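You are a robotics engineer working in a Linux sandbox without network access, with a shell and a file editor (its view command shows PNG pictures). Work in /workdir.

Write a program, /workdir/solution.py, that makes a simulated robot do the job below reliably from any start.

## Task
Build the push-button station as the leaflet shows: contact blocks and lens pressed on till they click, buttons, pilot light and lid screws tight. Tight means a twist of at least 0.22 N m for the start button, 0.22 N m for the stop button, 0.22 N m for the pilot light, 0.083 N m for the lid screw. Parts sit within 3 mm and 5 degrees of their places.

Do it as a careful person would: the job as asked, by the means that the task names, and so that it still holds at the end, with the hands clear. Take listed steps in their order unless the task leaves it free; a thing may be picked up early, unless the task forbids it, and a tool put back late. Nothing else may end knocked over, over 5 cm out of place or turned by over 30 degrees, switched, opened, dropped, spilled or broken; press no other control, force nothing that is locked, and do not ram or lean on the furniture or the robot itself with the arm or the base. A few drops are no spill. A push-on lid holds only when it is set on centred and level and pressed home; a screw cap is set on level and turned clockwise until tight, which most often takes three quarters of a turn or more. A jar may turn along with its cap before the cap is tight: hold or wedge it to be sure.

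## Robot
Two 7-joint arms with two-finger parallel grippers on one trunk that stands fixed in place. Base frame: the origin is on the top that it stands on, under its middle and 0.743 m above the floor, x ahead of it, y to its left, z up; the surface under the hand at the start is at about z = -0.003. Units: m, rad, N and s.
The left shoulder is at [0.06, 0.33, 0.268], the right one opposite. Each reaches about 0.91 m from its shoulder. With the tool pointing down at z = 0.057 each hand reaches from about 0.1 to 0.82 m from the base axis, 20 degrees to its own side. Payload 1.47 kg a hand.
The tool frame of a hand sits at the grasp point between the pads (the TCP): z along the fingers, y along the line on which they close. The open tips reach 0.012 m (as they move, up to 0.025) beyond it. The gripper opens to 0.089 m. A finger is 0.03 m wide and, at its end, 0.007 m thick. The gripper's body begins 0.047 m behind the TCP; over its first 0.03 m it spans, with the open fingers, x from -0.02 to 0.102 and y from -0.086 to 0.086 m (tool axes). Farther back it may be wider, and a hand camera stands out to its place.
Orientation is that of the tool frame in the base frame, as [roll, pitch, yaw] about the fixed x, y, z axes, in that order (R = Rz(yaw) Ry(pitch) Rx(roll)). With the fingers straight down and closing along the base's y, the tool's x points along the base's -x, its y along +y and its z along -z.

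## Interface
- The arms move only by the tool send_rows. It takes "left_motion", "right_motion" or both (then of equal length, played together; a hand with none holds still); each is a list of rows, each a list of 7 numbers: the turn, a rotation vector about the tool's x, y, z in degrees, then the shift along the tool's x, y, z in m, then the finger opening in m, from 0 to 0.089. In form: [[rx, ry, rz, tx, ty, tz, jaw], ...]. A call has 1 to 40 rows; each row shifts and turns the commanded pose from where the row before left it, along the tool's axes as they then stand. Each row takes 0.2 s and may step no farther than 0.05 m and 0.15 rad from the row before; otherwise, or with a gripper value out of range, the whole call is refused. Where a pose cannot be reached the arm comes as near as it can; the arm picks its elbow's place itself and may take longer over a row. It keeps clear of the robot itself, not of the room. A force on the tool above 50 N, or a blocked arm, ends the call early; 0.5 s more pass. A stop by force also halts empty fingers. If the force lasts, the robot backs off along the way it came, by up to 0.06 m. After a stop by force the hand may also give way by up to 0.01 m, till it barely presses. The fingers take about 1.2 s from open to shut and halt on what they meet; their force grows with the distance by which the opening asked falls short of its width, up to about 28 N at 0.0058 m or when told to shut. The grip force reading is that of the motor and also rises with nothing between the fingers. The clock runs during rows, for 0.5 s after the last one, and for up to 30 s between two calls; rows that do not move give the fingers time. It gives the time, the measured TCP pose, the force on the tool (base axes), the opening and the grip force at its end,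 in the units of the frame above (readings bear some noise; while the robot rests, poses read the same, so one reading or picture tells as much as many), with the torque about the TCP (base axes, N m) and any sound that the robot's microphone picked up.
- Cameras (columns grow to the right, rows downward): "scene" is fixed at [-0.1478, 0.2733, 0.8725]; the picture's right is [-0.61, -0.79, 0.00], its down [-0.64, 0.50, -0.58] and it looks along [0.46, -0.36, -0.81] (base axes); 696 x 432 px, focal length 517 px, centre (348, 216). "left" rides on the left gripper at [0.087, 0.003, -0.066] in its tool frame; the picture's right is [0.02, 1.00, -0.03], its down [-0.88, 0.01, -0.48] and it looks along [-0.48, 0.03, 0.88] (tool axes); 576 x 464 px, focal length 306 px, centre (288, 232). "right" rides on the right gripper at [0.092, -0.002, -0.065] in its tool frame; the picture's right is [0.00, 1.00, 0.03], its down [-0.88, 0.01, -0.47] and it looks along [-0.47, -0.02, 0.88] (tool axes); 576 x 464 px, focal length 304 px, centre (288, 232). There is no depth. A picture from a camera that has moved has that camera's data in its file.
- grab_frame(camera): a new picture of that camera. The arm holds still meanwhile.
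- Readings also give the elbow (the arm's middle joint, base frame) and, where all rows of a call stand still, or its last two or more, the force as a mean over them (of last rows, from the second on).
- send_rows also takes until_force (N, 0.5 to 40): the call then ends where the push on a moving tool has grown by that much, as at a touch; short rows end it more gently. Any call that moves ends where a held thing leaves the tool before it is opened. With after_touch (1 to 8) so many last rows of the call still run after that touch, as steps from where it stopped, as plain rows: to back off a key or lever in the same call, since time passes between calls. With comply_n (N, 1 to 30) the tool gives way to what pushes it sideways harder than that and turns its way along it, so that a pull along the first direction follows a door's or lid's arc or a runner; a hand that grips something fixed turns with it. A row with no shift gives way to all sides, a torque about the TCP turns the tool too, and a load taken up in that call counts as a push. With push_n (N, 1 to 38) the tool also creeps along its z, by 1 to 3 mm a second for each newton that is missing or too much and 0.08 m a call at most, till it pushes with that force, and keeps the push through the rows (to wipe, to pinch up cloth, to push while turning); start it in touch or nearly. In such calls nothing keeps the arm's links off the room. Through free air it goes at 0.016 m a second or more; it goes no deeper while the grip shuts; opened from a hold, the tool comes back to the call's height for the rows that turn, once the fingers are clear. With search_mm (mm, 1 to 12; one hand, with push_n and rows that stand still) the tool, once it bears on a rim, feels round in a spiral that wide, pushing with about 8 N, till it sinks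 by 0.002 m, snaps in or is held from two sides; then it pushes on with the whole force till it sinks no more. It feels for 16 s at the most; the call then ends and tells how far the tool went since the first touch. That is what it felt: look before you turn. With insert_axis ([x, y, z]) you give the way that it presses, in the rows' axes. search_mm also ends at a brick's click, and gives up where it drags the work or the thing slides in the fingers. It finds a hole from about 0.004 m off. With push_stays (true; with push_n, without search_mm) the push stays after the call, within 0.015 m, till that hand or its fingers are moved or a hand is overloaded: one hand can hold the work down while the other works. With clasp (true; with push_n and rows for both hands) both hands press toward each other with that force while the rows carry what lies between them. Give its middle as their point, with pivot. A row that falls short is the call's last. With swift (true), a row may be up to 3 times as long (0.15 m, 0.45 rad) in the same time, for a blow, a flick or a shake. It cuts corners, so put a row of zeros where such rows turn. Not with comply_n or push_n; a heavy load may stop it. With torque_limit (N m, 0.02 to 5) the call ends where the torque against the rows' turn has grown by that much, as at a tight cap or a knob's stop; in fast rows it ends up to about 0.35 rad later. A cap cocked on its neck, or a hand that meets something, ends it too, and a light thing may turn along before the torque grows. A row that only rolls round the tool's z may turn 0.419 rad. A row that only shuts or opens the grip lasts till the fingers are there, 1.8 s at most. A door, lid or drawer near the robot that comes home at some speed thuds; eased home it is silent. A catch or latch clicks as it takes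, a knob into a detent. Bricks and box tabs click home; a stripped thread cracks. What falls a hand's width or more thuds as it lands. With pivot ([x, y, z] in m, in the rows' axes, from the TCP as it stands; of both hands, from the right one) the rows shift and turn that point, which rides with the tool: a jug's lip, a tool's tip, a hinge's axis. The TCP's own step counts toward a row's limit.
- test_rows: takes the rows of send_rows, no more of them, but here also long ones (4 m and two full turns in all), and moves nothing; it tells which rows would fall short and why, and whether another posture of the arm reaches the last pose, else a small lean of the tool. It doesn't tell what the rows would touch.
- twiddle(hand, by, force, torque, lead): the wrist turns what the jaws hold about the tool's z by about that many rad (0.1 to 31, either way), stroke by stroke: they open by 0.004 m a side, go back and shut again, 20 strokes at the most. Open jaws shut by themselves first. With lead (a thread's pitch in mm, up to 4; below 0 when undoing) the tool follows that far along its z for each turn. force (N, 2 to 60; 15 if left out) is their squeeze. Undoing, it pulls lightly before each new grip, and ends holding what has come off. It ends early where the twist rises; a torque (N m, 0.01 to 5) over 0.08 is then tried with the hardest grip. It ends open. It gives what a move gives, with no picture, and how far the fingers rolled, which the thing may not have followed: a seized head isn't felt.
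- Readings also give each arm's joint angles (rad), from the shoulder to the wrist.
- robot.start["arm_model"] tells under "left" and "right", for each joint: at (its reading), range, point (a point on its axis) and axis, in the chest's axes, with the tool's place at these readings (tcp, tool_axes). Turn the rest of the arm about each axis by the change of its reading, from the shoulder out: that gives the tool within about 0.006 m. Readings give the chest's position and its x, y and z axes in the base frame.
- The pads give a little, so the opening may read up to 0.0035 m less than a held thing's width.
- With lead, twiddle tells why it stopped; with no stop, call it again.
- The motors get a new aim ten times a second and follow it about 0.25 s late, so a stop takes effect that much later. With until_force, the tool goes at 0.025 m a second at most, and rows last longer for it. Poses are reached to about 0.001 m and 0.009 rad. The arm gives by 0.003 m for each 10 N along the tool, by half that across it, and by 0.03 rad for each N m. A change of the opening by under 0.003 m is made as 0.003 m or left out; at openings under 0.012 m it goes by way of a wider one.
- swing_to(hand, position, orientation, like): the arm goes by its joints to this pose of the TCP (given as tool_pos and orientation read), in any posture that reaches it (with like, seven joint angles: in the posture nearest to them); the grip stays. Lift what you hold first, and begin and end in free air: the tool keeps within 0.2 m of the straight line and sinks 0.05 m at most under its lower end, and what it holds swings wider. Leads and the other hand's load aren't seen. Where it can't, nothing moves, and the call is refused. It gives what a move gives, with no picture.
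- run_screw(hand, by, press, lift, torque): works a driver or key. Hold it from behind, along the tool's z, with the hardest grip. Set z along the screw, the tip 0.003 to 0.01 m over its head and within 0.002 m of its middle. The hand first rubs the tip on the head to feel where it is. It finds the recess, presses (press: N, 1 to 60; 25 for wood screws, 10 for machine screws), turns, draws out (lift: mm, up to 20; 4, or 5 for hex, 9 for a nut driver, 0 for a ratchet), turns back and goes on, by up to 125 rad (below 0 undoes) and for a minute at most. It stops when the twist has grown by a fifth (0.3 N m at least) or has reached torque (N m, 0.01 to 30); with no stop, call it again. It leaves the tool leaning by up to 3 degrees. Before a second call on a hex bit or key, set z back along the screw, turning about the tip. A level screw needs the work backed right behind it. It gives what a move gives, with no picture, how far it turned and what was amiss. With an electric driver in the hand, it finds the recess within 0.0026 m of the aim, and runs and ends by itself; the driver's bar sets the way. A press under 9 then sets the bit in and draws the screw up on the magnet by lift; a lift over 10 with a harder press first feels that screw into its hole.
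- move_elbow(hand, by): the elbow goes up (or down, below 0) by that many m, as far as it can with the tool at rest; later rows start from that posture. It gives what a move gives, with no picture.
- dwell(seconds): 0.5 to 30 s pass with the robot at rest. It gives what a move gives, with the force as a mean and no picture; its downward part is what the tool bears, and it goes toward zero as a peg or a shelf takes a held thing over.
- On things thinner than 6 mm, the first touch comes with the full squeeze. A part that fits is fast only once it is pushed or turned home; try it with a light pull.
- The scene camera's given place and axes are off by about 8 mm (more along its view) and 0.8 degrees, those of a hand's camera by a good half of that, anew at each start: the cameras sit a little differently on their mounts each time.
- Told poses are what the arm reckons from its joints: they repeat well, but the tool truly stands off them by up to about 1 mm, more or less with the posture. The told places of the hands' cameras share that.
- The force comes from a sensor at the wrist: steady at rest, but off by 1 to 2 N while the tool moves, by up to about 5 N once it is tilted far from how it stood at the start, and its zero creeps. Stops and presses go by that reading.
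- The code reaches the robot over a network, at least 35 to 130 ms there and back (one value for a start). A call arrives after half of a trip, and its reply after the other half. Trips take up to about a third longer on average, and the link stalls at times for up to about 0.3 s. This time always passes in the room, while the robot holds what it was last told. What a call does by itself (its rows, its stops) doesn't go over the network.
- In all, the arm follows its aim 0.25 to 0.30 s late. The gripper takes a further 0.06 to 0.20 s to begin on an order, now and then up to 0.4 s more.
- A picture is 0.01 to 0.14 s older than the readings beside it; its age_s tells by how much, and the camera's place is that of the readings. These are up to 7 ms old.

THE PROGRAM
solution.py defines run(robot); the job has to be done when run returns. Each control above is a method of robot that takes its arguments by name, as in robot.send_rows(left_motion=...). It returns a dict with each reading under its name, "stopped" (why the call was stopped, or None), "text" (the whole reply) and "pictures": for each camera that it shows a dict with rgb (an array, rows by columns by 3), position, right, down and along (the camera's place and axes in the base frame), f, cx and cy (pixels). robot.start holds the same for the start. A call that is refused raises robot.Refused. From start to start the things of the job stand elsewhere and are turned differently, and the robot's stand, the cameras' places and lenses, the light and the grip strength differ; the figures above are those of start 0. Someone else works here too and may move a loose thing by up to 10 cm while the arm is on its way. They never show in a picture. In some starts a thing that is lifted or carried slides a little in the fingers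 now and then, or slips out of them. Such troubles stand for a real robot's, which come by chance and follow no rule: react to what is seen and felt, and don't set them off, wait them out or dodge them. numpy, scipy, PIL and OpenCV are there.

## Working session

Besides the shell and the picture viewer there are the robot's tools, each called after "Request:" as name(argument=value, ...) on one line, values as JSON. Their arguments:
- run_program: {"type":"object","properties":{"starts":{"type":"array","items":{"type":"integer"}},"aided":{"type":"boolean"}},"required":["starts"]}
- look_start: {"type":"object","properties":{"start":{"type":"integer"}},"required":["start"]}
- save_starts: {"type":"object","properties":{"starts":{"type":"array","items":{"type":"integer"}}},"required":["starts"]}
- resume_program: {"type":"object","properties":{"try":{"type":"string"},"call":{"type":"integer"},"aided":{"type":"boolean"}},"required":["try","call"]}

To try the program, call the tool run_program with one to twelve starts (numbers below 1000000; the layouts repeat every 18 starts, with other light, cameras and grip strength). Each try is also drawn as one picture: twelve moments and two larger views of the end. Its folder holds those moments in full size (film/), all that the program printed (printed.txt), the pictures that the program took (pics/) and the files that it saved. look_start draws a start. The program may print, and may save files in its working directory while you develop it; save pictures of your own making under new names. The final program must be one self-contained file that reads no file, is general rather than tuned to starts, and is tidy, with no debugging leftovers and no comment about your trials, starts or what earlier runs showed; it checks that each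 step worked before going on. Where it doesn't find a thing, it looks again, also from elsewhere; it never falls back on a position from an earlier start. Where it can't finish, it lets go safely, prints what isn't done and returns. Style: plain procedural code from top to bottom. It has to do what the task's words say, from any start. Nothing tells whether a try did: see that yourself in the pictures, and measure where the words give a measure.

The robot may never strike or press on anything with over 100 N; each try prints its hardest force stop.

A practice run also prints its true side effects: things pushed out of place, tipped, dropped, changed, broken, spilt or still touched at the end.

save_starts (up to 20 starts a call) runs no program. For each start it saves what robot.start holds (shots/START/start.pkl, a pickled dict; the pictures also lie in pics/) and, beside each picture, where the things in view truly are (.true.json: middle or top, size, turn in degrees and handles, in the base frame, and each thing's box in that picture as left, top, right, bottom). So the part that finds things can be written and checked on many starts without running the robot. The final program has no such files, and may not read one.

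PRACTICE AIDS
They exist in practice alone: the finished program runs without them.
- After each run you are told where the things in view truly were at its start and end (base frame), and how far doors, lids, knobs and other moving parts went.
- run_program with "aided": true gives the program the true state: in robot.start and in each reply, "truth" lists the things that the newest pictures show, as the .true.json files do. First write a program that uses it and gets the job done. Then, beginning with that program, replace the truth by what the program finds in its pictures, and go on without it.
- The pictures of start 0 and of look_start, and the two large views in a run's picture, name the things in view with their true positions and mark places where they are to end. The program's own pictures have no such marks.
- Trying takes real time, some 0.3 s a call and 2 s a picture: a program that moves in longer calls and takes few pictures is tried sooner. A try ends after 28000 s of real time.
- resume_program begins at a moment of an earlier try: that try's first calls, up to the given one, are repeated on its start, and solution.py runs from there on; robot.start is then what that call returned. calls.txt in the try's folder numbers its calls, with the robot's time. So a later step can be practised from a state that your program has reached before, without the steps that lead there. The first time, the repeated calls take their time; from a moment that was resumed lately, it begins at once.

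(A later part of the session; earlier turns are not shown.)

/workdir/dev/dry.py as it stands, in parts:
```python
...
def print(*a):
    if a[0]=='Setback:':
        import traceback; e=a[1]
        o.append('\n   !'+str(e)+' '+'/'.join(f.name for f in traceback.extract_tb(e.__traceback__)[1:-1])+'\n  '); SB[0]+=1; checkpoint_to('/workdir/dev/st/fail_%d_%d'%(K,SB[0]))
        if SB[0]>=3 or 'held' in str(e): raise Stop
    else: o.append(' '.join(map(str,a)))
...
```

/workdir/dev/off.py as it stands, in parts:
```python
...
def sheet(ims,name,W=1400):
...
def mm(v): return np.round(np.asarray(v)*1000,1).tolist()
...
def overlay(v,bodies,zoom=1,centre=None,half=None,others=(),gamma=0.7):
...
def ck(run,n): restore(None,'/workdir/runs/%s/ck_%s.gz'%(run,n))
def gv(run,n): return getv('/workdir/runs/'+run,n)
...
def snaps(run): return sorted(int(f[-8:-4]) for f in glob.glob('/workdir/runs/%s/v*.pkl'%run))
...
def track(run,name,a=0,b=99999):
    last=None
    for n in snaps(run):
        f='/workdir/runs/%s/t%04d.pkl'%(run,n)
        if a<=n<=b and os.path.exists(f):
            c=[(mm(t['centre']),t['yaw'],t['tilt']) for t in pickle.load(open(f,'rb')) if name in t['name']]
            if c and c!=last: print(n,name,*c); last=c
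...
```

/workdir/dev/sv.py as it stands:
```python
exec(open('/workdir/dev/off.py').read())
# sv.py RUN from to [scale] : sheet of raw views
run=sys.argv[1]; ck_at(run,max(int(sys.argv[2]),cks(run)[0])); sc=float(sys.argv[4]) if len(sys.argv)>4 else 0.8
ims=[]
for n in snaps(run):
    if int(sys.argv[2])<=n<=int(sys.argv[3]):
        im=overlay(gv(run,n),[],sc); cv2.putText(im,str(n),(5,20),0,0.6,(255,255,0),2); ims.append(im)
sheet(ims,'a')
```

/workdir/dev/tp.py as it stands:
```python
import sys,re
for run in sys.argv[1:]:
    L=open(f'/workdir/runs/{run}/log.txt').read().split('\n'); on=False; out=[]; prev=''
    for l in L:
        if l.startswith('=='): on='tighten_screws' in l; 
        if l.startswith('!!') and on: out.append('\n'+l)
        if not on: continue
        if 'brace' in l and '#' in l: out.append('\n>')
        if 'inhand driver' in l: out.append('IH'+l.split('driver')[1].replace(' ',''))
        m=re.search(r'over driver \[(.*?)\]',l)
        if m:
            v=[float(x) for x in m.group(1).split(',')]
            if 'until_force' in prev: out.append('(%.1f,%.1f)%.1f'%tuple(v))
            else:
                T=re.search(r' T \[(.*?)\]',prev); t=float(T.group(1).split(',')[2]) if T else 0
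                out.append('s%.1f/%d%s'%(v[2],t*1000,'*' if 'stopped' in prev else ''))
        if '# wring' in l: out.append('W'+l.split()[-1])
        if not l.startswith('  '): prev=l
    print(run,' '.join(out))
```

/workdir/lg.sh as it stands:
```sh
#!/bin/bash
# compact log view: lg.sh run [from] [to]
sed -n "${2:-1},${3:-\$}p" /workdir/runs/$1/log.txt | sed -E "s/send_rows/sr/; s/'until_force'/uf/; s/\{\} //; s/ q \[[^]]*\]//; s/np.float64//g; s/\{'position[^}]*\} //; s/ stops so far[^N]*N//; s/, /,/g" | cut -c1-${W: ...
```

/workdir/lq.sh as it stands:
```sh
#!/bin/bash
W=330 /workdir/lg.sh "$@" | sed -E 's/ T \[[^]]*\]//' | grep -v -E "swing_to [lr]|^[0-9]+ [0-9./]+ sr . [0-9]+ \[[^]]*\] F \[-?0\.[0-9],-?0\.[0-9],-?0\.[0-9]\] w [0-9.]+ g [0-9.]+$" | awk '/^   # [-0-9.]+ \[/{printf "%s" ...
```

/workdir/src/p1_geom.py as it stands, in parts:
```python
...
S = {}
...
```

Request:
run_program(starts=[39,41,42,43,46,49,50,51,58,66], aided=true)

```text
start 39: the program ran to its end; ended at 2751 s after 1367 calls; force stops 0; side effects: none; picture: runs/047_start39/film.png
truly, at the start (base frame, m): button box base middle [0.371, -0.085, 0.018], turned 35.0 degrees; cable grommet middle [0.368, 0.045, 0.0], turned 108.0 degrees; blanking grommet middle [0.335, 0.333, 0.0], turned -163.0 degrees; button box lid middle [0.409, 0.194, 0.009], turned -91.0 degrees; green legend plate middle [0.373, -0.203, -0.007], turned 53.0 degrees; red legend plate middle [0.149, -0.053, -0.007], turned -37.0 degrees; white legend plate middle [0.201, -0.37, -0.007], turned 82.0 degrees; green contact block middle [0.071, 0.227, -0.003], turned 8.0 degrees; green contact block middle [0.289, 0.126, -0.003], turned -20.0 degrees; red contact block middle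 [0.196, -0.23, -0.003], turned -2.0 degrees; red contact block middle [0.259, 0.214, -0.003], turned 102.0 degrees; white contact block middle [0.473, -0.241, -0.003], turned 22.0 degrees; blue contact block middle [0.068, 0.15, -0.003], turned 79.0 degrees; start button middle [0.556, -0.334, 0.007], turned 93.0 degrees; stop button middle [0.232, -0.503, 0.008], turned -139.0 degrees; pilot light middle [0.357, -0.439, 0.007], turned -175.0 degrees
truly, at the end (base frame, m): button box base middle [0.314, -0.015, 0.018], turned 92.0 degrees; cable grommet middle [0.326, -0.114, 0.006], turned -88.0 degrees; blanking grommet middle [0.32, 0.085, 0.006], turned 92.0 degrees; button box lid middle [0.315, -0.016, 0.033], turned 92.0 degrees; green legend plate middle [0.319, -0.068, 0.051], turned 92.0 degrees; red legend plate middle [0.318, -0.016, 0.051], turned 92.0 degrees; white legend plate middle [0.316, 0.037, 0.051], turned 93.0 degrees; start button middle [0.312, -0.068, 0.055], turned -144.0 degrees; stop button middle [0.311, -0.016, 0.063], turned 88.0 degrees; pilot light middle [0.309, 0.037, 0.056], turned 149.0 degrees; amber lens middle [0.309, 0.037, 0.073], turned 173.0 degrees; lid screw middle [0.292, 0.075, 0.044], turned 172.0 degrees
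[96] Setback: the right arm did not get through
[103] Setback: the left arm did not get through
[110] Setback: the green block lies otherwise than it seemed to
[447] Setback: the fingers did not get to the green block
[925] Setback: the red plate lay askew
[1014] Setback: the screw lies otherwise than it seemed to
[1365] The station is built.

start 41: the program ran to its end; ended at 2516 s after 1390 calls; force stops 0; side effects: none; picture: runs/047_start41/film.png
truly, at the start (base frame, m): button box base middle [0.291, -0.168, 0.025], turned -102.0 degrees; cable grommet middle [0.198, -0.269, 0.008], turned 164.0 degrees; blanking grommet middle [0.445, -0.31, 0.008], turned 80.0 degrees; button box lid middle [0.446, 0.022, 0.017], turned -130.0 degrees; green legend plate middle [0.219, -0.432, 0.001], turned -87.0 degrees; red legend plate middle [0.065, -0.47, 0.001], turned -3.0 degrees; white legend plate middle [0.56, -0.546, 0.001], turned 31.0 degrees; green contact block middle [0.246, 0.045, 0.005], turned 81.0 degrees; green contact block middle [0.339, 0.08, 0.005], turned -83.0 degrees; red contact block middle [0.215, -0.206, 0.005], turned -43.0 degrees; red contact block middle [0.454, -0.213, 0.005], turned -30.0 degrees; white contact block middle [0.409, -0.19, 0.005], turned -21.0 degrees; start button middle [0.324, -0.52, 0.014], turned 164.0 degrees; stop button middle [0.404, -0.38, 0.016], turned -28.0 degrees; pilot light middle [0.486, -0.175, 0.015], turned -22.0 degrees; amber lens middle [0.389, -0.574, 0.006], turned -27.0 degrees
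truly, at the end (base frame, m): button box base middle [0.304, -0.045, 0.025], turned -105.0 degrees; cable grommet middle [0.32, 0.046, 0.013], turned 75.0 degrees; blanking grommet middle [0.271, -0.132, 0.013], turned -105.0 degrees; button box lid middle [0.304, -0.046, 0.039], turned -105.0 degrees; green legend plate middle [0.314, 0.002, 0.056], turned -106.0 degrees; red legend plate middle [0.301, -0.045, 0.056], turned -105.0 degrees; white legend plate middle [0.289, -0.092, 0.056], turned -105.0 degrees; start button middle [0.321, 0.001, 0.059], turned 121.0 degrees; stop button middle [0.308, -0.047, 0.067], turned -167.0 degrees; pilot light middle [0.295, -0.094, 0.06], turned -167.0 degrees; amber lens middle [0.295, -0.094, 0.076], turned -74.0 degrees; lid screw middle [0.343, 0.032, 0.049], turned 126.0 degrees; red screwdriver middle [0.377, -0.656, 0.101], turned -116.0 degrees
[1388] The station is built.

start 42: the program ran to its end; ended at 2659 s after 1509 calls; force stops 0; side effects: none; picture: runs/047_start42/film.png
truly, at the start (base frame, m): button box base middle [0.406, -0.062, 0.022], turned 142.0 degrees; cable grommet middle [0.213, -0.023, 0.004], turned 78.0 degrees; blanking grommet middle [0.119, 0.118, 0.004], turned 37.0 degrees; button box lid middle [0.428, 0.149, 0.013], turned 102.0 degrees; green legend plate middle [0.371, -0.165, -0.002], turned -103.0 degrees; red legend plate middle [0.159, -0.408, -0.002], turned 91.0 degrees; white legend plate middle [0.065, -0.234, -0.002], turned 147.0 degrees; green contact block middle [0.308, -0.181, 0.001], turned -48.0 degrees; green contact block middle [0.295, 0.247, 0.001], turned -56.0 degrees; red contact block middle [0.201, 0.291, 0.001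], turned 22.0 degrees; red contact block middle [0.326, 0.137, 0.001], turned 152.0 degrees; white contact block middle [0.407, 0.341, 0.001], turned 59.0 degrees; blue contact block middle [0.573, 0.253, 0.001], turned 148.0 degrees; start button middle [0.522, -0.396, 0.011], turned 117.0 degrees; stop button middle [0.388, -0.292, 0.012], turned -17.0 degrees; pilot light middle [0.453, -0.262, 0.012], turned -40.0 degrees
truly, at the end (base frame, m): button box base middle [0.329, 0.003, 0.022], turned -90.0 degrees; blanking grommet middle [0.321, -0.092, 0.01], turned 90.0 degrees; button box lid middle [0.329, 0.002, 0.036], turned -90.0 degrees; green legend plate middle [0.326, 0.053, 0.053], turned -89.0 degrees; red legend plate middle [0.327, 0.002, 0.053], turned -90.0 degrees; white legend plate middle [0.327, -0.048, 0.053], turned -90.0 degrees; start button middle [0.333, 0.052, 0.057], turned 4.0 degrees; stop button middle [0.333, 0.002, 0.065], turned 135.0 degrees; pilot light middle [0.333, -0.047, 0.057], turned -157.0 degrees; amber lens middle [0.333, -0.047, 0.074], turned 45.0 degrees; lid screw middle [0.347, 0.089, 0.046], turned -31.0 degrees; lid screw middle [0.347, -0.083, 0.046], turned -113.0 degrees; red screwdriver middle [0.323, -0.442, 0.099], turned -152.0 degrees
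[529] Setback: the red plate cannot be gripped as it lies
[600] Setback: the white plate cannot be gripped as it lies
[1078] Setback: the screw is not between the fingers
[1506] The station is built.

start 43: the program ran to its end; ended at 3681 s after 1893 calls; force stops 0; side effects: st lid is still touched; st driver is still touched; picture: runs/047_start43/film.png
truly, at the start (base frame, m): button box base middle [0.274, 0.199, 0.023], turned 168.0 degrees; cable grommet middle [0.395, 0.083, 0.003], turned -2.0 degrees; blanking grommet middle [0.29, -0.027, 0.003], turned -172.0 degrees; button box lid middle [0.531, 0.334, 0.013], turned -169.0 degrees; green legend plate middle [0.249, -0.376, -0.004], turned 65.0 degrees; red legend plate middle [0.482, 0.015, -0.004], turned -111.0 degrees; white legend plate middle [0.226, -0.083, -0.004], turned -107.0 degrees; green contact block middle [0.503, 0.413, 0.0], turned 18.0 degrees; green contact block middle [0.288, 0.424, 0.0], turned 94.0 degrees; red contact block middle [0.349, 0.285, 0.0], turned 17.0 degrees; red contact block middle [0.471, -0.041, 0.0], turned -111.0 degrees; white contact block middle [0.41, 0.033, 0.0], turned 177.0 degrees; blue contact block middle [0.265, 0.293, 0.0], turned 162.0 degrees; start button middle [0.396, -0.254, 0.01], turned -121.0 degrees; stop button middle [0.487, -0.348, 0.012], turned 36.0 degrees; pilot light middle [0.581, -0.279, 0.011], turned -24.0 degrees
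truly, at the end (base frame, m): button box base middle [0.283, 0.021, 0.023], turned -94.0 degrees; cable grommet middle [0.282, 0.126, 0.01], turned -94.0 degrees; blanking grommet middle [0.265, -0.082, 0.01], turned 86.0 degrees; button box lid middle [0.292, 0.02, 0.038], turned -95.0 degrees; green legend plate middle [0.294, 0.075, 0.057], turned -96.0 degrees; red legend plate middle [0.334, 0.03, -0.004], turned 176.0 degrees; white legend plate middle [0.284, -0.034, 0.057], turned -96.0 degrees; start button middle [0.301, 0.074, 0.061], turned 89.0 degrees; stop button middle [0.296, 0.019, 0.07], turned 170.0 degrees; pilot light middle [0.291, -0.035, 0.062], turned -4.0 degrees; amber lens middle [0.135, -0.169, 0.001], turned -119.0 degrees; lid screw middle [0.304, -0.077, 0.05], turned -22.0 degrees; lid screw middle [0.319, 0.112, 0.05], turned 127.0 degrees; red screwdriver middle [0.32, 0.106, 0.189], turned -81.0 degrees; button station leaflet middle [0.67, 0.036, 0.135], turned -90.0 degrees
[103] Setback: the right arm did not get through
[927] Setback: the red plate lay askew
[954] Setback: the red plate lay askew
[982] Setback: the red plate lay askew
[1010] Setback: the red plate lay askew
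[1038] Setback: the red plate lay askew
[1066] Setback: the red plate lay askew
[1162] Setback: the screw lies otherwise than it seemed to
[1172] Setback: the screw lies otherwise than it seemed to
[1678] Setback: a screw did not get tight
CRASH

start 46: the program ran to its end; ended at 2570 s after 1392 calls; force stops 0; side effects: none; picture: runs/047_start46/film.png
truly, at the start (base frame, m): button box base middle [0.39, -0.099, 0.018], turned -58.0 degrees; cable grommet middle [0.2, -0.045, -0.001], turned 74.0 degrees; blanking grommet middle [0.08, 0.047, -0.001], turned 21.0 degrees; button box lid middle [0.396, 0.117, 0.009], turned -39.0 degrees; green legend plate middle [0.359, -0.395, -0.008], turned -176.0 degrees; red legend plate middle [0.243, 0.075, -0.008], turned 146.0 degrees; white legend plate middle [0.184, -0.264, -0.008], turned 18.0 degrees; green contact block middle [0.491, -0.028, -0.004], turned 10.0 degrees; green contact block middle [0.129, 0.231, -0.004], turned -45.0 degrees; red contact block middle [0.127, 0.15, -0.004], turned -99.0 degrees; red contact block middle [0.4, 0.284, -0.004], turned 140.0 degrees; white contact block middle [0.26, -0.107, -0.004], turned -151.0 degrees; blue contact block middle [0.248, 0.175, -0.004], turned 107.0 degrees; start button middle [0.354, -0.28, 0.006], turned -120.0 degrees; stop button middle [0.16, -0.132, 0.008], turned -73.0 degrees; pilot light middle [0.382, -0.234, 0.007], turned 145.0 degrees
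truly, at the end (base frame, m): button box base middle [0.339, -0.029, 0.018], turned -91.0 degrees; blanking grommet middle [0.328, -0.131, 0.005], turned 89.0 degrees; button box lid middle [0.339, -0.029, 0.034], turned -91.0 degrees; green legend plate middle [0.337, 0.025, 0.052], turned -91.0 degrees; red legend plate middle [0.336, -0.029, 0.052], turned -91.0 degrees; white legend plate middle [0.335, -0.083, 0.052], turned -90.0 degrees; start button middle [0.344, 0.025, 0.056], turned 105.0 degrees; stop button middle [0.343, -0.029, 0.064], turned 66.0 degrees; pilot light middle [0.343, -0.083, 0.057], turned -58.0 degrees; amber lens middle [0.343, -0.083, 0.075], turned -112.0 degrees; lid screw middle [0.358, -0.122, 0.045], turned -16.0 degrees; lid screw middle [0.359, 0.064, 0.045], turned 168.0 degrees
[438] Setback: the white grommet is not as it was
[571] Setback: the red plate is not as it was
[1042] Setback: the screw lies otherwise than it seemed to
[1388] The station is built.

start 49: the program ran to its end; ended at 2540 s after 1376 calls; force stops 0; side effects: none; picture: runs/047_start49/film.png
truly, at the start (base frame, m): button box base middle [0.184, -0.054, 0.02], turned -114.0 degrees; cable grommet middle [0.234, 0.208, 0.001], turned -115.0 degrees; blanking grommet middle [0.477, 0.338, 0.001], turned 114.0 degrees; button box lid middle [0.411, 0.308, 0.011], turned -96.0 degrees; green legend plate middle [0.357, -0.039, -0.006], turned 134.0 degrees; red legend plate middle [0.413, -0.25, -0.006], turned -72.0 degrees; white legend plate middle [0.463, -0.042, -0.006], turned -180.0 degrees; green contact block middle [0.33, 0.351, -0.002], turned -89.0 degrees; green contact block middle [0.367, 0.04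, -0.002], turned 174.0 degrees; red contact block middle [0.287, 0.415, -0.002], turned 18.0 degrees; red contact block middle [0.293, 0.197, -0.002], turned -83.0 degrees; white contact block middle [0.245, 0.347, -0.002], turned 169.0 degrees; blue contact block middle [0.354, 0.115, -0.002], turned -110.0 degrees; start button middle [0.205, -0.234, 0.008], turned 70.0 degrees; stop button middle [0.39, -0.179, 0.009], turned 177.0 degrees; pilot light middle [0.561, -0.26, 0.009], turned 51.0 degrees
truly, at the end (base frame, m): button box base middle [0.268, 0.031, 0.02], turned -98.0 degrees; button box lid middle [0.269, 0.032, 0.035], turned -98.0 degrees; green legend plate middle [0.273, 0.085, 0.054], turned -98.0 degrees; red legend plate middle [0.265, 0.033, 0.054], turned -99.0 degrees; white legend plate middle [0.258, -0.021, 0.054], turned -98.0 degrees; start button middle [0.28, 0.084, 0.057], turned 164.0 degrees; stop button middle [0.273, 0.031, 0.066], turned -24.0 degrees; pilot light middle [0.265, -0.022, 0.058], turned -140.0 degrees; amber lens middle [0.265, -0.022, 0.076], turned -10.0 degrees; lid screw middle [0.274, -0.064, 0.046], turned 17.0 degrees; lid screw middle [0.301, 0.12, 0.046], turned 70.0 degrees
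[1374] The station is built.

start 50: the program ran to its end; ended at 1108 s after 422 calls; force stops 3, the hardest at 72 N; side effects: none; picture: runs/047_start50/film.png
truly, at the start (base frame, m): button box base middle [0.281, -0.101, 0.022], turned -81.0 degrees; cable grommet middle [0.14, -0.084, 0.004], turned -35.0 degrees; blanking grommet middle [0.206, 0.114, 0.004], turned 154.0 degrees; button box lid middle [0.364, 0.156, 0.013], turned 89.0 degrees; green legend plate middle [0.497, -0.408, -0.004], turned 85.0 degrees; red legend plate middle [0.36, -0.103, -0.004], turned -14.0 degrees; white legend plate middle [0.085, -0.152, -0.004], turned -94.0 degrees; green contact block middle [0.346, -0.03, 0.0], turned -112.0 degrees; green contact block middle [0.209, 0.234, 0.0], turned 64.0 degrees; red contact block middle [0.439, -0.004, 0.0], turned -140.0 degrees; red contact block middle [0.03, 0.227, 0.0], turned 49.0 degrees; white contact block middle [0.292, 0.115, 0.0], turned -61.0 degrees; blue contact block middle [0.455, -0.292, 0.0], turned -30.0 degrees; start button middle [0.18, -0.401, 0.01], turned -85.0 degrees; stop button middle [0.415, -0.239, 0.012], turned -106.0 degrees; pilot light middle [0.365, -0.412, 0.011], turned 146.0 degrees
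truly, at the end (base frame, m): button box base middle [0.282, -0.1, 0.022], turned -82.0 degrees; cable grommet middle [0.14, -0.084, 0.004], turned -35.0 degrees; blanking grommet middle [0.206, 0.114, 0.004], turned 154.0 degrees; button box lid middle [0.364, 0.156, 0.013], turned 89.0 degrees; green legend plate middle [0.497, -0.408, -0.004], turned 85.0 degrees; red legend plate middle [0.36, -0.103, -0.004], turned -14.0 degrees; white legend plate middle [0.085, -0.152, -0.004], turned -94.0 degrees; green contact block middle [0.28, -0.06, 0.017], turned -82.0 degrees; green contact block middle [0.276, -0.034, 0.017], turned 98.0 degrees; red contact block middle [0.284, -0.086, 0.017], turned 98.0 degrees; red contact block middle [0.288, -0.113, 0.017], turned -81.0 degrees; white contact block middle [0.406, 0.356, 0.0], turned 179.0 degrees; blue contact block middle [0.296, -0.165, 0.017], turned -82.0 degrees; start button middle [0.18, -0.401, 0.01], turned -85.0 degrees; stop button middle [0.415, -0.239, 0.012], turned -106.0 degrees; pilot light middle [0.365, -0.412, 0.011], turned 146.0 degrees
[172] Setback: the red block is not between the fingers
[234] Setback: the left arm did not get through
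[323] Setback: the left arm did not get through
[332] Setback: the left arm did not get through
[395] Setback: the left arm did not get through
[396] Setback: the left arm did not get through
[401] Setback: the right arm did not get through
[402] Setback: the left arm did not get through
[403] Setback: the left arm did not get through
[404] Setback: the left arm did not get through
[405] Setback: the left arm did not get through
[407] Setback: the right arm did not get through
[407] Stopped: a step failed again and again
[411] Not done: white block, black grommet, white grommet, lid, green plate, red plate, white plate, start button, pilot button, stop button, screw, screw, lens

start 51: the program ran to its end; ended at 3042 s after 1561 calls; force stops 0; side effects: none; picture: runs/047_start51/film.png
truly, at the start (base frame, m): button box base middle [0.173, 0.149, 0.023], turned 87.0 degrees; cable grommet middle [0.328, 0.292, 0.005], turned 45.0 degrees; blanking grommet middle [0.083, 0.19, 0.005], turned 147.0 degrees; button box lid middle [0.382, 0.049, 0.014], turned -54.0 degrees; green legend plate middle [0.461, -0.14, -0.002], turned -53.0 degrees; red legend plate middle [0.221, -0.096, -0.002], turned -3.0 degrees; white legend plate middle [0.275, -0.345, -0.002], turned 73.0 degrees; green contact block middle [0.377, 0.272, 0.002], turned 22.0 degrees; green contact block middle [0.475, 0.2, 0.002], turned -154.0 degrees; red contact block middle [0.353, 0.395, 0.002], turned 132.0 degrees; red contact block middle [0.412, 0.213, 0.002], turned 105.0 degrees; white contact block middle [0.506, 0.364, 0.002], turned -59.0 degrees; blue contact block middle [0.169, 0.004, 0.002], turned -116.0 degrees; start button middle [0.46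, -0.279, 0.012], turned -67.0 degrees; stop button middle [0.386, -0.128, 0.013], turned -69.0 degrees; pilot light middle [0.361, -0.244, 0.012], turned -167.0 degrees
truly, at the end (base frame, m): button box base middle [0.299, 0.02, 0.023], turned 84.0 degrees; blanking grommet middle [0.318, 0.117, 0.011], turned -96.0 degrees; button box lid middle [0.299, 0.019, 0.038], turned 84.0 degrees; green legend plate middle [0.297, -0.033, 0.056], turned 84.0 degrees; red legend plate middle [0.302, 0.019, 0.056], turned 84.0 degrees; white legend plate middle [0.308, 0.071, 0.056], turned 83.0 degrees; start button middle [0.29, -0.032, 0.06], turned -145.0 degrees; stop button middle [0.295, 0.02, 0.068], turned -67.0 degrees; pilot light middle [0.301, 0.072, 0.06], turned 81.0 degrees; amber lens middle [0.155, -0.247, 0.003], turned 91.0 degrees
[385] Setback: the blue block cannot be gripped as it lies
[456] Setback: the blue block cannot be gripped as it lies
[573] Setback: the white grommet is not as it was
[587] Setback: the white grommet is not as it was
[1181] Setback: the screwdriver did not find a screw's recess
[1273] Setback: the screwdriver was not found
[1320] Setback: the screwdriver was not found
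[1367] Setback: the screwdriver was not found
[1414] Setback: the screwdriver was not found
[1461] Setback: the screwdriver was not found
[1508] Setback: the screwdriver was not found
[1555] Setback: the screwdriver was not found
[1555] Stopped: the screwdriver's work failed again and again
[1557] Not done: screw, screw, lens

start 58: the program ran to its end; ended at 2427 s after 1355 calls; force stops 0; side effects: none; picture: runs/047_start58/film.png
truly, at the start (base frame, m): button box base middle [0.285, -0.188, 0.018], turned 9.0 degrees; cable grommet middle [0.33, -0.039, 0.001], turned -135.0 degrees; blanking grommet middle [0.249, 0.02, 0.001], turned 161.0 degrees; button box lid middle [0.403, 0.132, 0.01], turned -105.0 degrees; green legend plate middle [0.478, -0.28, -0.005], turned 94.0 degrees; red legend plate middle [0.198, -0.296, -0.005], turned 9.0 degrees; white legend plate middle [0.259, -0.443, -0.005], turned 163.0 degrees; green contact block middle [0.433, -0.194, -0.002], turned 121.0 degrees; green contact block middle [0.167, 0.034, -0.002], turned 119.0 degrees; red contact block middle [0.086, 0.073, -0.002], turned -59.0 degrees; red contact block middle [0.451, -0.042, -0.002], turned 115.0 degrees; white contact block middle [0.348, 0.26, -0.002], turned -42.0 degrees; blue contact block middle [0.131, 0.199, -0.002], turned 54.0 degrees; start button middle [0.601, -0.391, 0.007], turned 74.0 degrees; stop button middle [0.378, -0.502, 0.009], turned -59.0 degrees; pilot light middle [0.293, -0.084, 0.008], turned -72.0 degrees
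truly, at the end (base frame, m): button box base middle [0.24, -0.018, 0.018], turned -102.0 degrees; cable grommet middle [0.25, 0.074, 0.007], turned -102.0 degrees; blanking grommet middle [0.212, -0.107, 0.007], turned -102.0 degrees; button box lid middle [0.24, -0.019, 0.032], turned -102.0 degrees; green legend plate middle [0.247, 0.03, 0.049], turned -102.0 degrees; red legend plate middle [0.237, -0.018, 0.049], turned -102.0 degrees; white legend plate middle [0.227, -0.066, 0.049], turned -102.0 degrees; start button middle [0.253, 0.028, 0.052], turned -18.0 degrees; stop button middle [0.243, -0.019, 0.06], turned -59.0 degrees; pilot light middle [0.234, -0.067, 0.053], turned -167.0 degrees; amber lens middle [0.234, -0.067, 0.069], turned 74.0 degrees; lid screw middle [0.274, 0.061, 0.042], turned -114.0 degrees
[388] Setback: the blue block is not between the fingers
[561] Setback: the left arm did not get through
[562] Setback: the left arm did not get through
[596] Setback: the right arm did not get through
[1010] Setback: the screw lies otherwise than it seemed to
[1348] The station is built.

start 66: the program ran to its end; ended at 2813 s after 1496 calls; force stops 0; side effects: none; picture: runs/047_start66/film.png
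truly, at the start (base frame, m): button box base middle [0.375, -0.304, 0.021], turned 150.0 degrees; cable grommet middle [0.193, 0.104, 0.003], turned -73.0 degrees; blanking grommet middle [0.292, -0.09, 0.003], turned 93.0 degrees; button box lid middle [0.46, 0.026, 0.012], turned -72.0 degrees; green legend plate middle [0.219, -0.392, 0.005], turned 100.0 degrees; red legend plate middle [0.17, -0.29, -0.003], turned 66.0 degrees; white legend plate middle [0.335, -0.445, -0.003], turned 138.0 degrees; green contact block middle [0.489, -0.122, 0.0], turned -136.0 degrees; green contact block middle [0.105, 0.12, 0.0], turned 40.0 degrees; red contact block middle [0.191, -0.146, 0.0], turned 44.0 degrees; red contact block middle [0.348, -0.051, 0.0], turned 24.0 degrees; white contact block middle [0.43, -0.197, 0.0], turned 88.0 degrees; blue contact block middle [0.286, -0.152, 0.0], turned -135.0 degrees; stop button middle [0.23, -0.216, 0.011], turned 149.0 degrees; pilot light middle [0.158, -0.222, 0.011], turned 85.0 degrees; amber lens middle [0.364, -0.126, 0.002], turned -155.0 degrees
truly, at the end (base frame, m): button box base middle [0.249, -0.002, 0.021], turned -103.0 degrees; cable grommet middle [0.261, 0.092, 0.009], turned -103.0 degrees; blanking grommet middle [0.22, -0.092, 0.009], turned 77.0 degrees; button box lid middle [0.249, -0.002, 0.035], turned -103.0 degrees; green legend plate middle [0.257, 0.047, 0.052], turned -103.0 degrees; red legend plate middle [0.246, -0.001, 0.052], turned -103.0 degrees; white legend plate middle [0.236, -0.049, 0.052], turned -103.0 degrees; start button middle [0.264, 0.046, 0.056], turned -168.0 degrees; stop button middle [0.253, -0.003, 0.064], turned -14.0 degrees; pilot light middle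 [0.242, -0.051, 0.056], turned 16.0 degrees; amber lens middle [0.242, -0.051, 0.074], turned -175.0 degrees; lid screw middle [0.248, -0.09, 0.046], turned -128.0 degrees; lid screw middle [0.285, 0.078, 0.046], turned -84.0 degrees; red screwdriver middle [0.358, -0.552, 0.099], turned -120.0 degrees
[203] Setback: the red block is not between the fingers
[543] Setback: the green plate may have tipped as it was set down
[585] Setback: the left arm did not get through
[1017] Setback: the right arm did not get through
[1102] Setback: the box is not as it was
[1490] The station is built.
```

```bash
cd /workdir
export OMP_NUM_THREADS=1 OPENBLAS_NUM_THREADS=1; n=$(grep -n '== install red plate' runs/047_start43/log.txt | head -1 | cut -d: -f1); m=$(grep -n '== install white plate' runs/047_start43/log.txt | head -1 | cut -d: -f1); ./lq.sh 047_start43 $((n-14)) $m | cut -c1-170; python3 - <<'E'
exec(open('/workdir/dev/off.py').read())
track('047_start43','red legend',400,900)
E
```

```text
564 snap left 1467
   # inhand green plate [-0.0,-0.0,-0.1] [0.0,-0.0,-0.0] 0.46
   # refit box [-0.1,0.2,-0.2] -0.0 0.64
566 1010.6/1471 sr l 3 {uf: 7.0} [263.1,125.5,84.0] F [-0.3,-0.6,-0.2] w 0.0508 g 26.7
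567 1012.9/1474 sr l 8 {uf: 4.0} [263.2,125.1,78.4] F [-0.3,-0.2,0.5] w 0.0508 g 26.1 stopped in row 8 (left hand): TOUCH
   # over green plate [0.3,0.4,-0.2] 
570 snap left 1478
   # over green plate [0.3,-0.3,-0.7] seen
   # sits green plate True 1 0.49
   # TRUE [('button box b',[255.0,72.0,23.0],-101.0,0),('green legend',[261.0,126.0,57.0],-101.0,0)]
CHECKPOINT 570
== install red plate cpu 185
   # plancpu 0.1
   # take red plate 3.16 left [481.6,14.8,-3.5] grip [0.0,-7.6,23.2] w 50.7 lean 0 0 to 0
573 snap left 1481
   # refit red plate [0.0,-0.0,-0.2] -0.4 0.65
574 1021.1/1483 sr l 1 {uf: 7} [481.6,15.2,62.1] F [-0.5,-0.3,-0.3] w 0.0628 g 0.0
575 1023.3/1484 sr l 4 {uf: 7.0} [481.9,14.9,22.6] F [-0.4,-0.5,0.0] w 0.0628 g 0.1
576 1026.5/1486 sr l 12 {uf: 4.0} [482.0,14.9,14.4] F [-0.6,-0.2,0.6] w 0.0628 g 0.6 stopped in row 12 (left hand): TOUCH
582 snap left 1493
   # inhand red plate [0.1,0.1,0.1] [0.0,0.2,-0.0] 0.28
   # refit box [0.0,0.2,-0.0] -0.0 0.69
584 1036.0/1496 sr l 3 {uf: 7.0} [251.2,71.5,83.4] F [-0.6,-0.4,0.1] w 0.0508 g 27.3
585 1038.4/1500 sr l 8 {uf: 4.0} [251.6,70.7,78.3] F [-1.0,-0.6,0.1] w 0.0508 g 27.9 stopped in row 8 (left hand): TOUCH
   # over red plate [0.6,0.2,0.0] 
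588 snap left 1502
   # over red plate [0.8,-0.4,0.6] seen
   # sits red plate True 1 0.5
   # TRUE [('button box b',[255.0,72.0,23.0],-101.0,0),('red legend p',[252.0,72.0,57.0],-101.0,0)]
CHECKPOINT 588
== install white plate cpu 186
400 red legend ([482.0, 15.0, -4.0], -111.0, 0)
582 red legend ([251.0, 72.0, 102.0], -101.0, 0)
588 red legend ([252.0, 72.0, 57.0], -101.0, 0)
635 red legend ([251.0, 72.0, 57.0], -101.0, 0)
670 red legend ([252.0, 73.0, 57.0], -105.0, 0)
680 red legend ([330.0, 30.0, -4.0], 176.0, 180)
689 red legend ([331.0, 30.0, -4.0], 176.0, 180)
749 red legend ([332.0, 30.0, -4.0], 176.0, 180)
816 red legend ([333.0, 30.0, -4.0], 176.0, 180)
```

```bash
cd /workdir && n=$(grep -n '^670 snap' runs/047_start43/log.txt | cut -d: -f1); ./lg.sh 047_start43 $n $((n+22)) | cut -c1-190; grep -c "== place_station" runs/047*/log.txt | tr '\n' ' '; for d in runs/047*; do grep -H "until_force': 8}" $d/log.txt | awk '$5>9' | cut -c1-150; done; python3 dev/sv.py 047_start43 670 680 0.8
```

```text
670 snap right 1734
   # over pilot button [-0.8,-0.2,0.4] seen
   # sits pilot button True 1 0.64
   # TRUE [('button box b',[255.0,73.0,23.0],-101.0,0),('pilot light',[248.0,18.0,64.0],141.0,0)]
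CHECKPOINT 670
== place_station  cpu 196
671 1208.0/1748 swing_to r 0 [274.3,168.6,103.9] F [0.4,0.0,0.0] T [0.0,0.03,-0.02] w 0.0404 g 0.0
672 1209.4/1748 sr r 1 [274.3,168.6,103.8] F [0.4,-0.2,0.1] T [0.04,0.04,-0.02] w 0.0792 g 0.1
673 snap right 1749
   # refit box [1.1,-0.3,0.3] 0.2 0.63
674 1212.8/1752 sr r 6 {uf: 8} [274.8,168.9,43.9] F [0.2,-0.2,0.1] T [0.04,0.01,0.0] w 0.0792 g 0.1
675 1215.5/1756 sr r 1 [274.8,169.3,44.8] F [0.3,0.4,0.2] T [0.14,-0.02,0.0] w 0.0624 g 27.8
676 1218.3/1765 sr r 11 {uf: 8} [292.5,118.7,44.6] F [-0.1,0.1,0.2] T [0.18,0.06,-0.04] w 0.0624 g 27.9
677 1219.2/1767 sr l 1 [136.7,762.9,347.8] F [-0.6,-0.1,0.1] T [0.01,-0.1,0.0] w 0.0404 g 0.2
678 1220.4/1769 sr r 1 [292.7,118.9,45.0] F [0.4,0.1,-0.2] T [-0.02,0.03,-0.02] w 0.0796 g 0.1
679 1222.4/1770 sr r 3 [292.7,119.0,103.9] F [0.1,-0.2,0.0] T [0.02,-0.01,0.01] w 0.0796 g 0.0
680 snap right 1771
   # refit box [1.4,-2.2,0.1] 0.2 0.33
CHECKPOINT 680
== tighten_button start button cpu 200
681 1227.9/1781 swing_to r 0 [288.7,-81.7,103.9] F [0.3,0.4,0.3] T [-0.12,0.07,0.01] w 0.0796 g 0.0
682 1228.7/1782 sr r 1 [288.7,-81.3,103.8] F [0.3,0.2,0.1] T [-0.08,0.06,0.01] w 0.0796 g 0.0
683 snap right 1782
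runs/047_start39/log.txt:5 runs/047_start41/log.txt:5 runs/047_start42/log.txt:5 runs/047_start43/log.txt:5 runs/047_start46/log.txt:5 runs/047_start49/log.txt:5 runs/047_start50/log.txt:1 runs/047_start51/log.txt:5 runs/047_start58/log.txt:5 runs/047_start66/log.txt:5 runs/047_start43/log.txt:676 1218.3/1765 send_rows r 11 {'until_force': 8} [292.5, 118.7, 44.6] F [-0.1, 0.1, 0.2] T [0.18, 0.06, -0.04] w 0.0624 g 27
runs/047_start51/log.txt:811 1804.5/2667 send_rows r 14 {'until_force': 8} [310.2, 114.1, 46.6] F [-0.2, -0.1, 0.5] T [0.19, -0.03, -0.06] w 0.0581 g 
```

View /workdir/v/a.png

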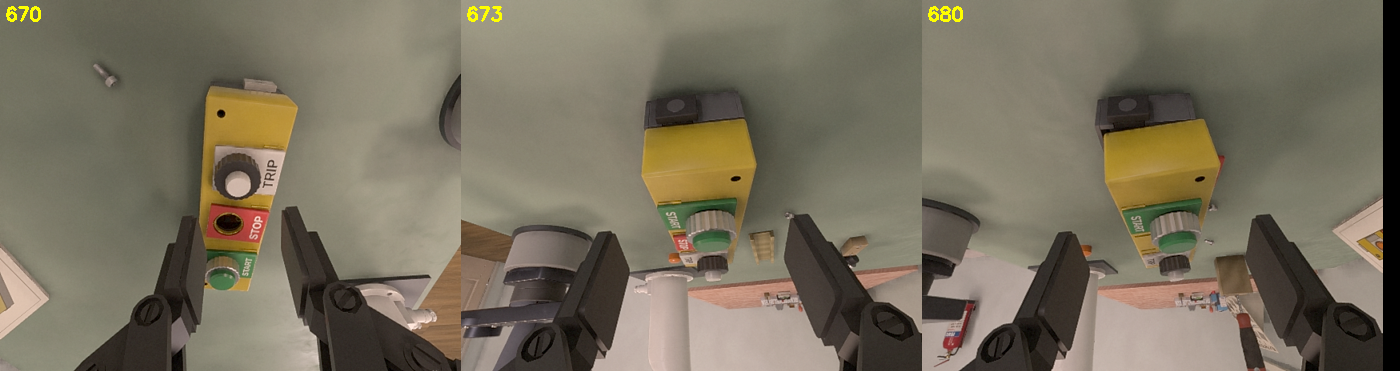

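```bash
cd /workdir && export OMP_NUM_THREADS=1 OPENBLAS_NUM_THREADS=1; python3 dev/tp.py 047_start51 | cut -c1-700 | head -12; n=$(grep -n 'did not find a screw' runs/047_start51/log.txt | cut -d: -f1); ./lq.sh 047_start51 $n $((n+30)) | cut -c1-150; python3 - <<'E'
exec(open('/workdir/dev/off.py').read())
track('047_start51','screwdriver',900,1600); track('047_start51','lid screw',1050,1200);  print([n for n in snaps('047_start51') if 1080<n<1280])
E
```

```text
047_start51 
> 
> IH[-0.8,-0.3,10.5][0.2,0.6,0.1]0.17 (7.5,-5.6)17.6 (7.3,-4.2)17.5 (6.9,-3.9)17.4 (7.8,-4.7)17.5 (7.6,-4.2)17.6 (7.1,-3.4)17.4 (8.0,-4.6)17.4 (6.9,-2.3)17.4 (7.2,-4.1)17.3 (8.0,-4.4)17.4 (6.4,-2.4)17.2 (6.9,-3.9)17.0 (6.6,-1.9)17.2 (6.6,-3.4)17.2 (7.4,-4.5)17.0 (5.9,-0.7)17.2 (6.0,-4.2)16.9 (6.7,-2.8)17.0 (5.6,-2.8)16.7 
!! Setback: the screwdriver did not find a screw's recess IH[1.5,0.1,10.6][-0.6,0.5,-0.3]0.3 
!! Setback: the screwdriver was not found 
!! Setback: the screwdriver was not found 
!! Setback: the screwdriver was not found 
!! Setback: the screwdriver was not found 
!! Setback: the screwdriver was not found 
!! Setback: the screwdriver was not found 
!! Setback: the screwdriver was not found 
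!! Stopped: the screwdriver's work failed again and again

!! Setback: the screwdriver did not find a screw's recess
CHECKPOINT 1181
== tighten_screws  cpu 607
1186 snap right 4025
   # inhand driver [1.5,0.1,10.6] [-0.6,0.5,-0.3] 0.3
1188 2422.7/4034 sr r 22 {uf: 6} [361.9,-345.6,267.6] F [-0.5,-0.3,0.6] w 0.0297 g 28.5 stopped in row 3 (right hand): TOUCH
1190 2424.8/4041 sr r 22 {uf: 6} [361.1,-344.9,267.8] F [-0.4,-0.3,0.3] w 0.0297 g 27.8 stopped in row 3 (right hand): TOUCH
1192 2426.8/4049 sr r 22 {uf: 6} [361.6,-348.2,267.6] F [-0.6,-0.2,0.4] w 0.0297 g 27.7 stopped in row 3 (right hand): TOUCH
1194 2428.9/4058 sr r 22 {uf: 6} [362.8,-343.3,267.5] F [-0.4,-0.4,1.0] w 0.0297 g 27.8 stopped in row 3 (right hand): TOUCH
1196 2431.0/4065 sr r 22 {uf: 6} [359.5,-346.9,267.4] F [-0.5,-0.7,0.7] w 0.0297 g 27.4 stopped in row 3 (right hand): TOUCH
1198 2433.1/4073 sr r 22 {uf: 6} [364.3,-347.3,267.5] F [-0.7,-0.5,0.7] w 0.0297 g 28.1 stopped in row 4 (right hand): TOUCH
1200 2435.2/4081 sr r 22 {uf: 6} [360.3,-343.3,267.2] F [-0.1,-0.4,0.7] w 0.0297 g 27.5 stopped in row 4 (right hand): TOUCH
1202 2437.3/4088 sr r 22 {uf: 6} [360.2,-348.8,267.1] F [-0.3,-0.6,0.4] w 0.0297 g 27.9 stopped in row 4 (right hand): TOUCH
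1204 2439.6/4097 sr r 22 {uf: 6} [365.8,-344.6,267.0] F [-0.5,-0.5,0.6] w 0.0297 g 27.6 stopped in row 4 (right hand): TOUCH
1206 2441.8/4105 sr r 22 {uf: 6} [357.3,-344.2,266.9] F [-0.7,-0.6,0.8] w 0.0297 g 28.1 stopped in row 4 (right hand): TOUCH
1208 2443.9/4112 sr r 22 {uf: 6} [364.1,-349.7,266.9] F [-0.4,-0.4,0.4] w 0.0297 g 27.9 stopped in row 4 (right hand): TOUCH
[1081, 1092, 1098, 1102, 1104, 1108, 1113, 1124, 1186, 1237, 1239, 1241, 1243, 1245, 1247, 1249, 1252, 1254, 1256, 1258, 1260, 1262, 1264, 1269, 1271, 1273, 1279]
```

```bash
cd /workdir && export OMP_NUM_THREADS=1 OPENBLAS_NUM_THREADS=1; n=$(grep -n '^1113 snap' runs/047_start51/log.txt | cut -d: -f1); ./lg.sh 047_start51 $((n+2)) $((n+17)) | cut -c1-150;  n=$(grep -n '^1237 snap' runs/047_start51/log.txt | cut -d: -f1); ./lg.sh 047_start51 $((n-12)) $((n)) | cut -c1-150; python3 - <<'E'
exec(open('/workdir/dev/off.py').read())
r='047_start51'; ck(r,1181); print(mm(S['stand']['t']),S['scale'])
sheet([cv2.resize(overlay(gv(r,n),[]),None,fx=.8,fy=.8) for n in (1104,1124,1186,1237,1239,1241)],'a')
E
```

```text
1114 2335.7/3712 sr l 6 {uf: 8} [310.7,121.3,59.6] F [1.0,-0.5,0.2] T [0.08,0.12,-0.12] w 0.0757 g 0.0
1115 2337.6/3717 sr l 1 [310.7,121.3,59.7] F [0.7,-0.5,0.3] T [0.06,0.1,-0.11] w 0.0581 g 27.4
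   # brace left [101.8,0.0,62.9] 1.44 0 cpu 1.1
1116 2340.1/3726 swing_to r 0 [368.3,-343.3,250.3] F [-0.5,-0.5,0.6] T [0.1,-0.09,-0.03] w 0.0147 g 0.0
1117 2341.7/3731 sr r 1 [368.1,-343.0,249.9] F [-0.6,-0.4,0.6] T [0.08,-0.11,-0.03] w 0.0596 g 0.0
1118 2346.5/3748 sr r 21 {uf: 5} [365.6,-343.8,168.2] F [-0.6,-0.3,0.3] T [0.06,-0.11,-0.03] w 0.0596 g 0.2
1119 2348.2/3753 sr r 1 [365.7,-343.8,168.4] F [-0.5,-0.3,0.4] T [0.09,-0.09,-0.03] w 0.0297 g 28.1
1120 2350.1/3761 sr r 7 [368.0,-343.4,250.3] F [-0.6,-0.5,-0.2] T [0.02,-0.1,-0.03] w 0.0293 g 27.6
   # brace left [101.8,0.0,62.9] 1.44 0 cpu 0.8
1121 2352.1/3770 sr r 2 [367.7,-343.2,316.6] F [-0.4,-0.3,-0.3] T [0.07,-0.08,-0.03] w 0.0293 g 28.0
1122 2355.0/3782 swing_to r 0 [291.2,110.8,315.5] F [-0.5,-0.5,-0.5] T [0.09,-0.09,-0.02] w 0.0293 g 27.6
1123 2356.2/3787 sr r 3 [291.5,111.3,253.5] F [-1.6,-2.3,13.3] T [-0.37,0.1,-0.02] w 0.0293 g 27.4
1124 snap right 3788
   # inhand driver [-0.8,-0.3,10.5] [0.2,0.6,0.1] 0.17
   # refit box [-0.4,-0.9,-0.1] 0.0 0.4
1125 2358.0/3795 sr r 1 [292.7,114.4,252.9] F [-1.2,-2.0,28.7] T [-0.36,0.14,-0.03] w 0.0297 g 27.1
1225 2463.6/4187 sr r 1 [360.3,-339.7,271.2] F [-0.6,-0.6,-0.4] T [0.1,-0.11,-0.03] w 0.0297 g 27.6
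1226 2465.9/4196 sr r 22 {uf: 6} [360.6,-339.7,248.7] F [-0.2,-0.7,-0.4] T [0.12,-0.04,-0.03] w 0.0297 g 28.6 stopped in row 8 (right hand): TOUCH
1227 2466.7/4199 sr r 1 [357.9,-350.9,271.7] F [-0.3,-0.5,-0.2] T [0.09,-0.07,-0.04] w 0.0297 g 27.9
1228 2471.7/4219 sr r 22 {uf: 6} [357.2,-350.3,185.4] F [-2.2,-0.3,-0.2] T [0.12,0.05,-0.04] w 0.0297 g 27.3
1229 2473.1/4224 sr r 1 [358.4,-349.9,185.2] F [-0.8,-0.4,0.2] T [0.08,-0.13,-0.03] w 0.0557 g 0.1
1230 2474.8/4231 sr r 6 [358.0,-350.2,272.1] F [-0.1,-0.3,0.3] T [0.07,-0.02,-0.04] w 0.0557 g 0.1
1231 2478.0/4242 swing_to r 0 [137.1,-762.9,348.7] F [-0.3,-0.6,0.5] T [0.11,-0.06,-0.03] w 0.0557 g 0.2
1232 2479.2/4244 sr l 1 [310.7,121.6,59.6] F [1.1,-0.9,-0.1] T [0.08,0.13,-0.14] w 0.0757 g 0.0
1233 2480.4/4245 sr l 3 [310.1,121.4,119.8] F [1.0,-0.8,0.1] T [0.09,0.13,-0.12] w 0.0757 g 0.0
1234 2482.9/4246 swing_to l 0 [431.2,438.9,219.2] F [1.1,-0.6,0.1] T [0.12,0.13,-0.08] w 0.0757 g 0.1
1235 2485.3/4248 swing_to l 0 [138.3,763.0,347.6] F [0.8,-1.0,0.1] T [0.17,0.13,-0.01] w 0.0757 g 0.1
1236 2488.5/4249 swing_to r 0 [431.9,-356.0,258.2] F [-0.6,-0.4,0.4] T [0.06,-0.13,-0.05] w 0.0557 g 0.1
1237 snap right 4250
[361.0, -345.2, 2.9] 0.9990525904613237
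```

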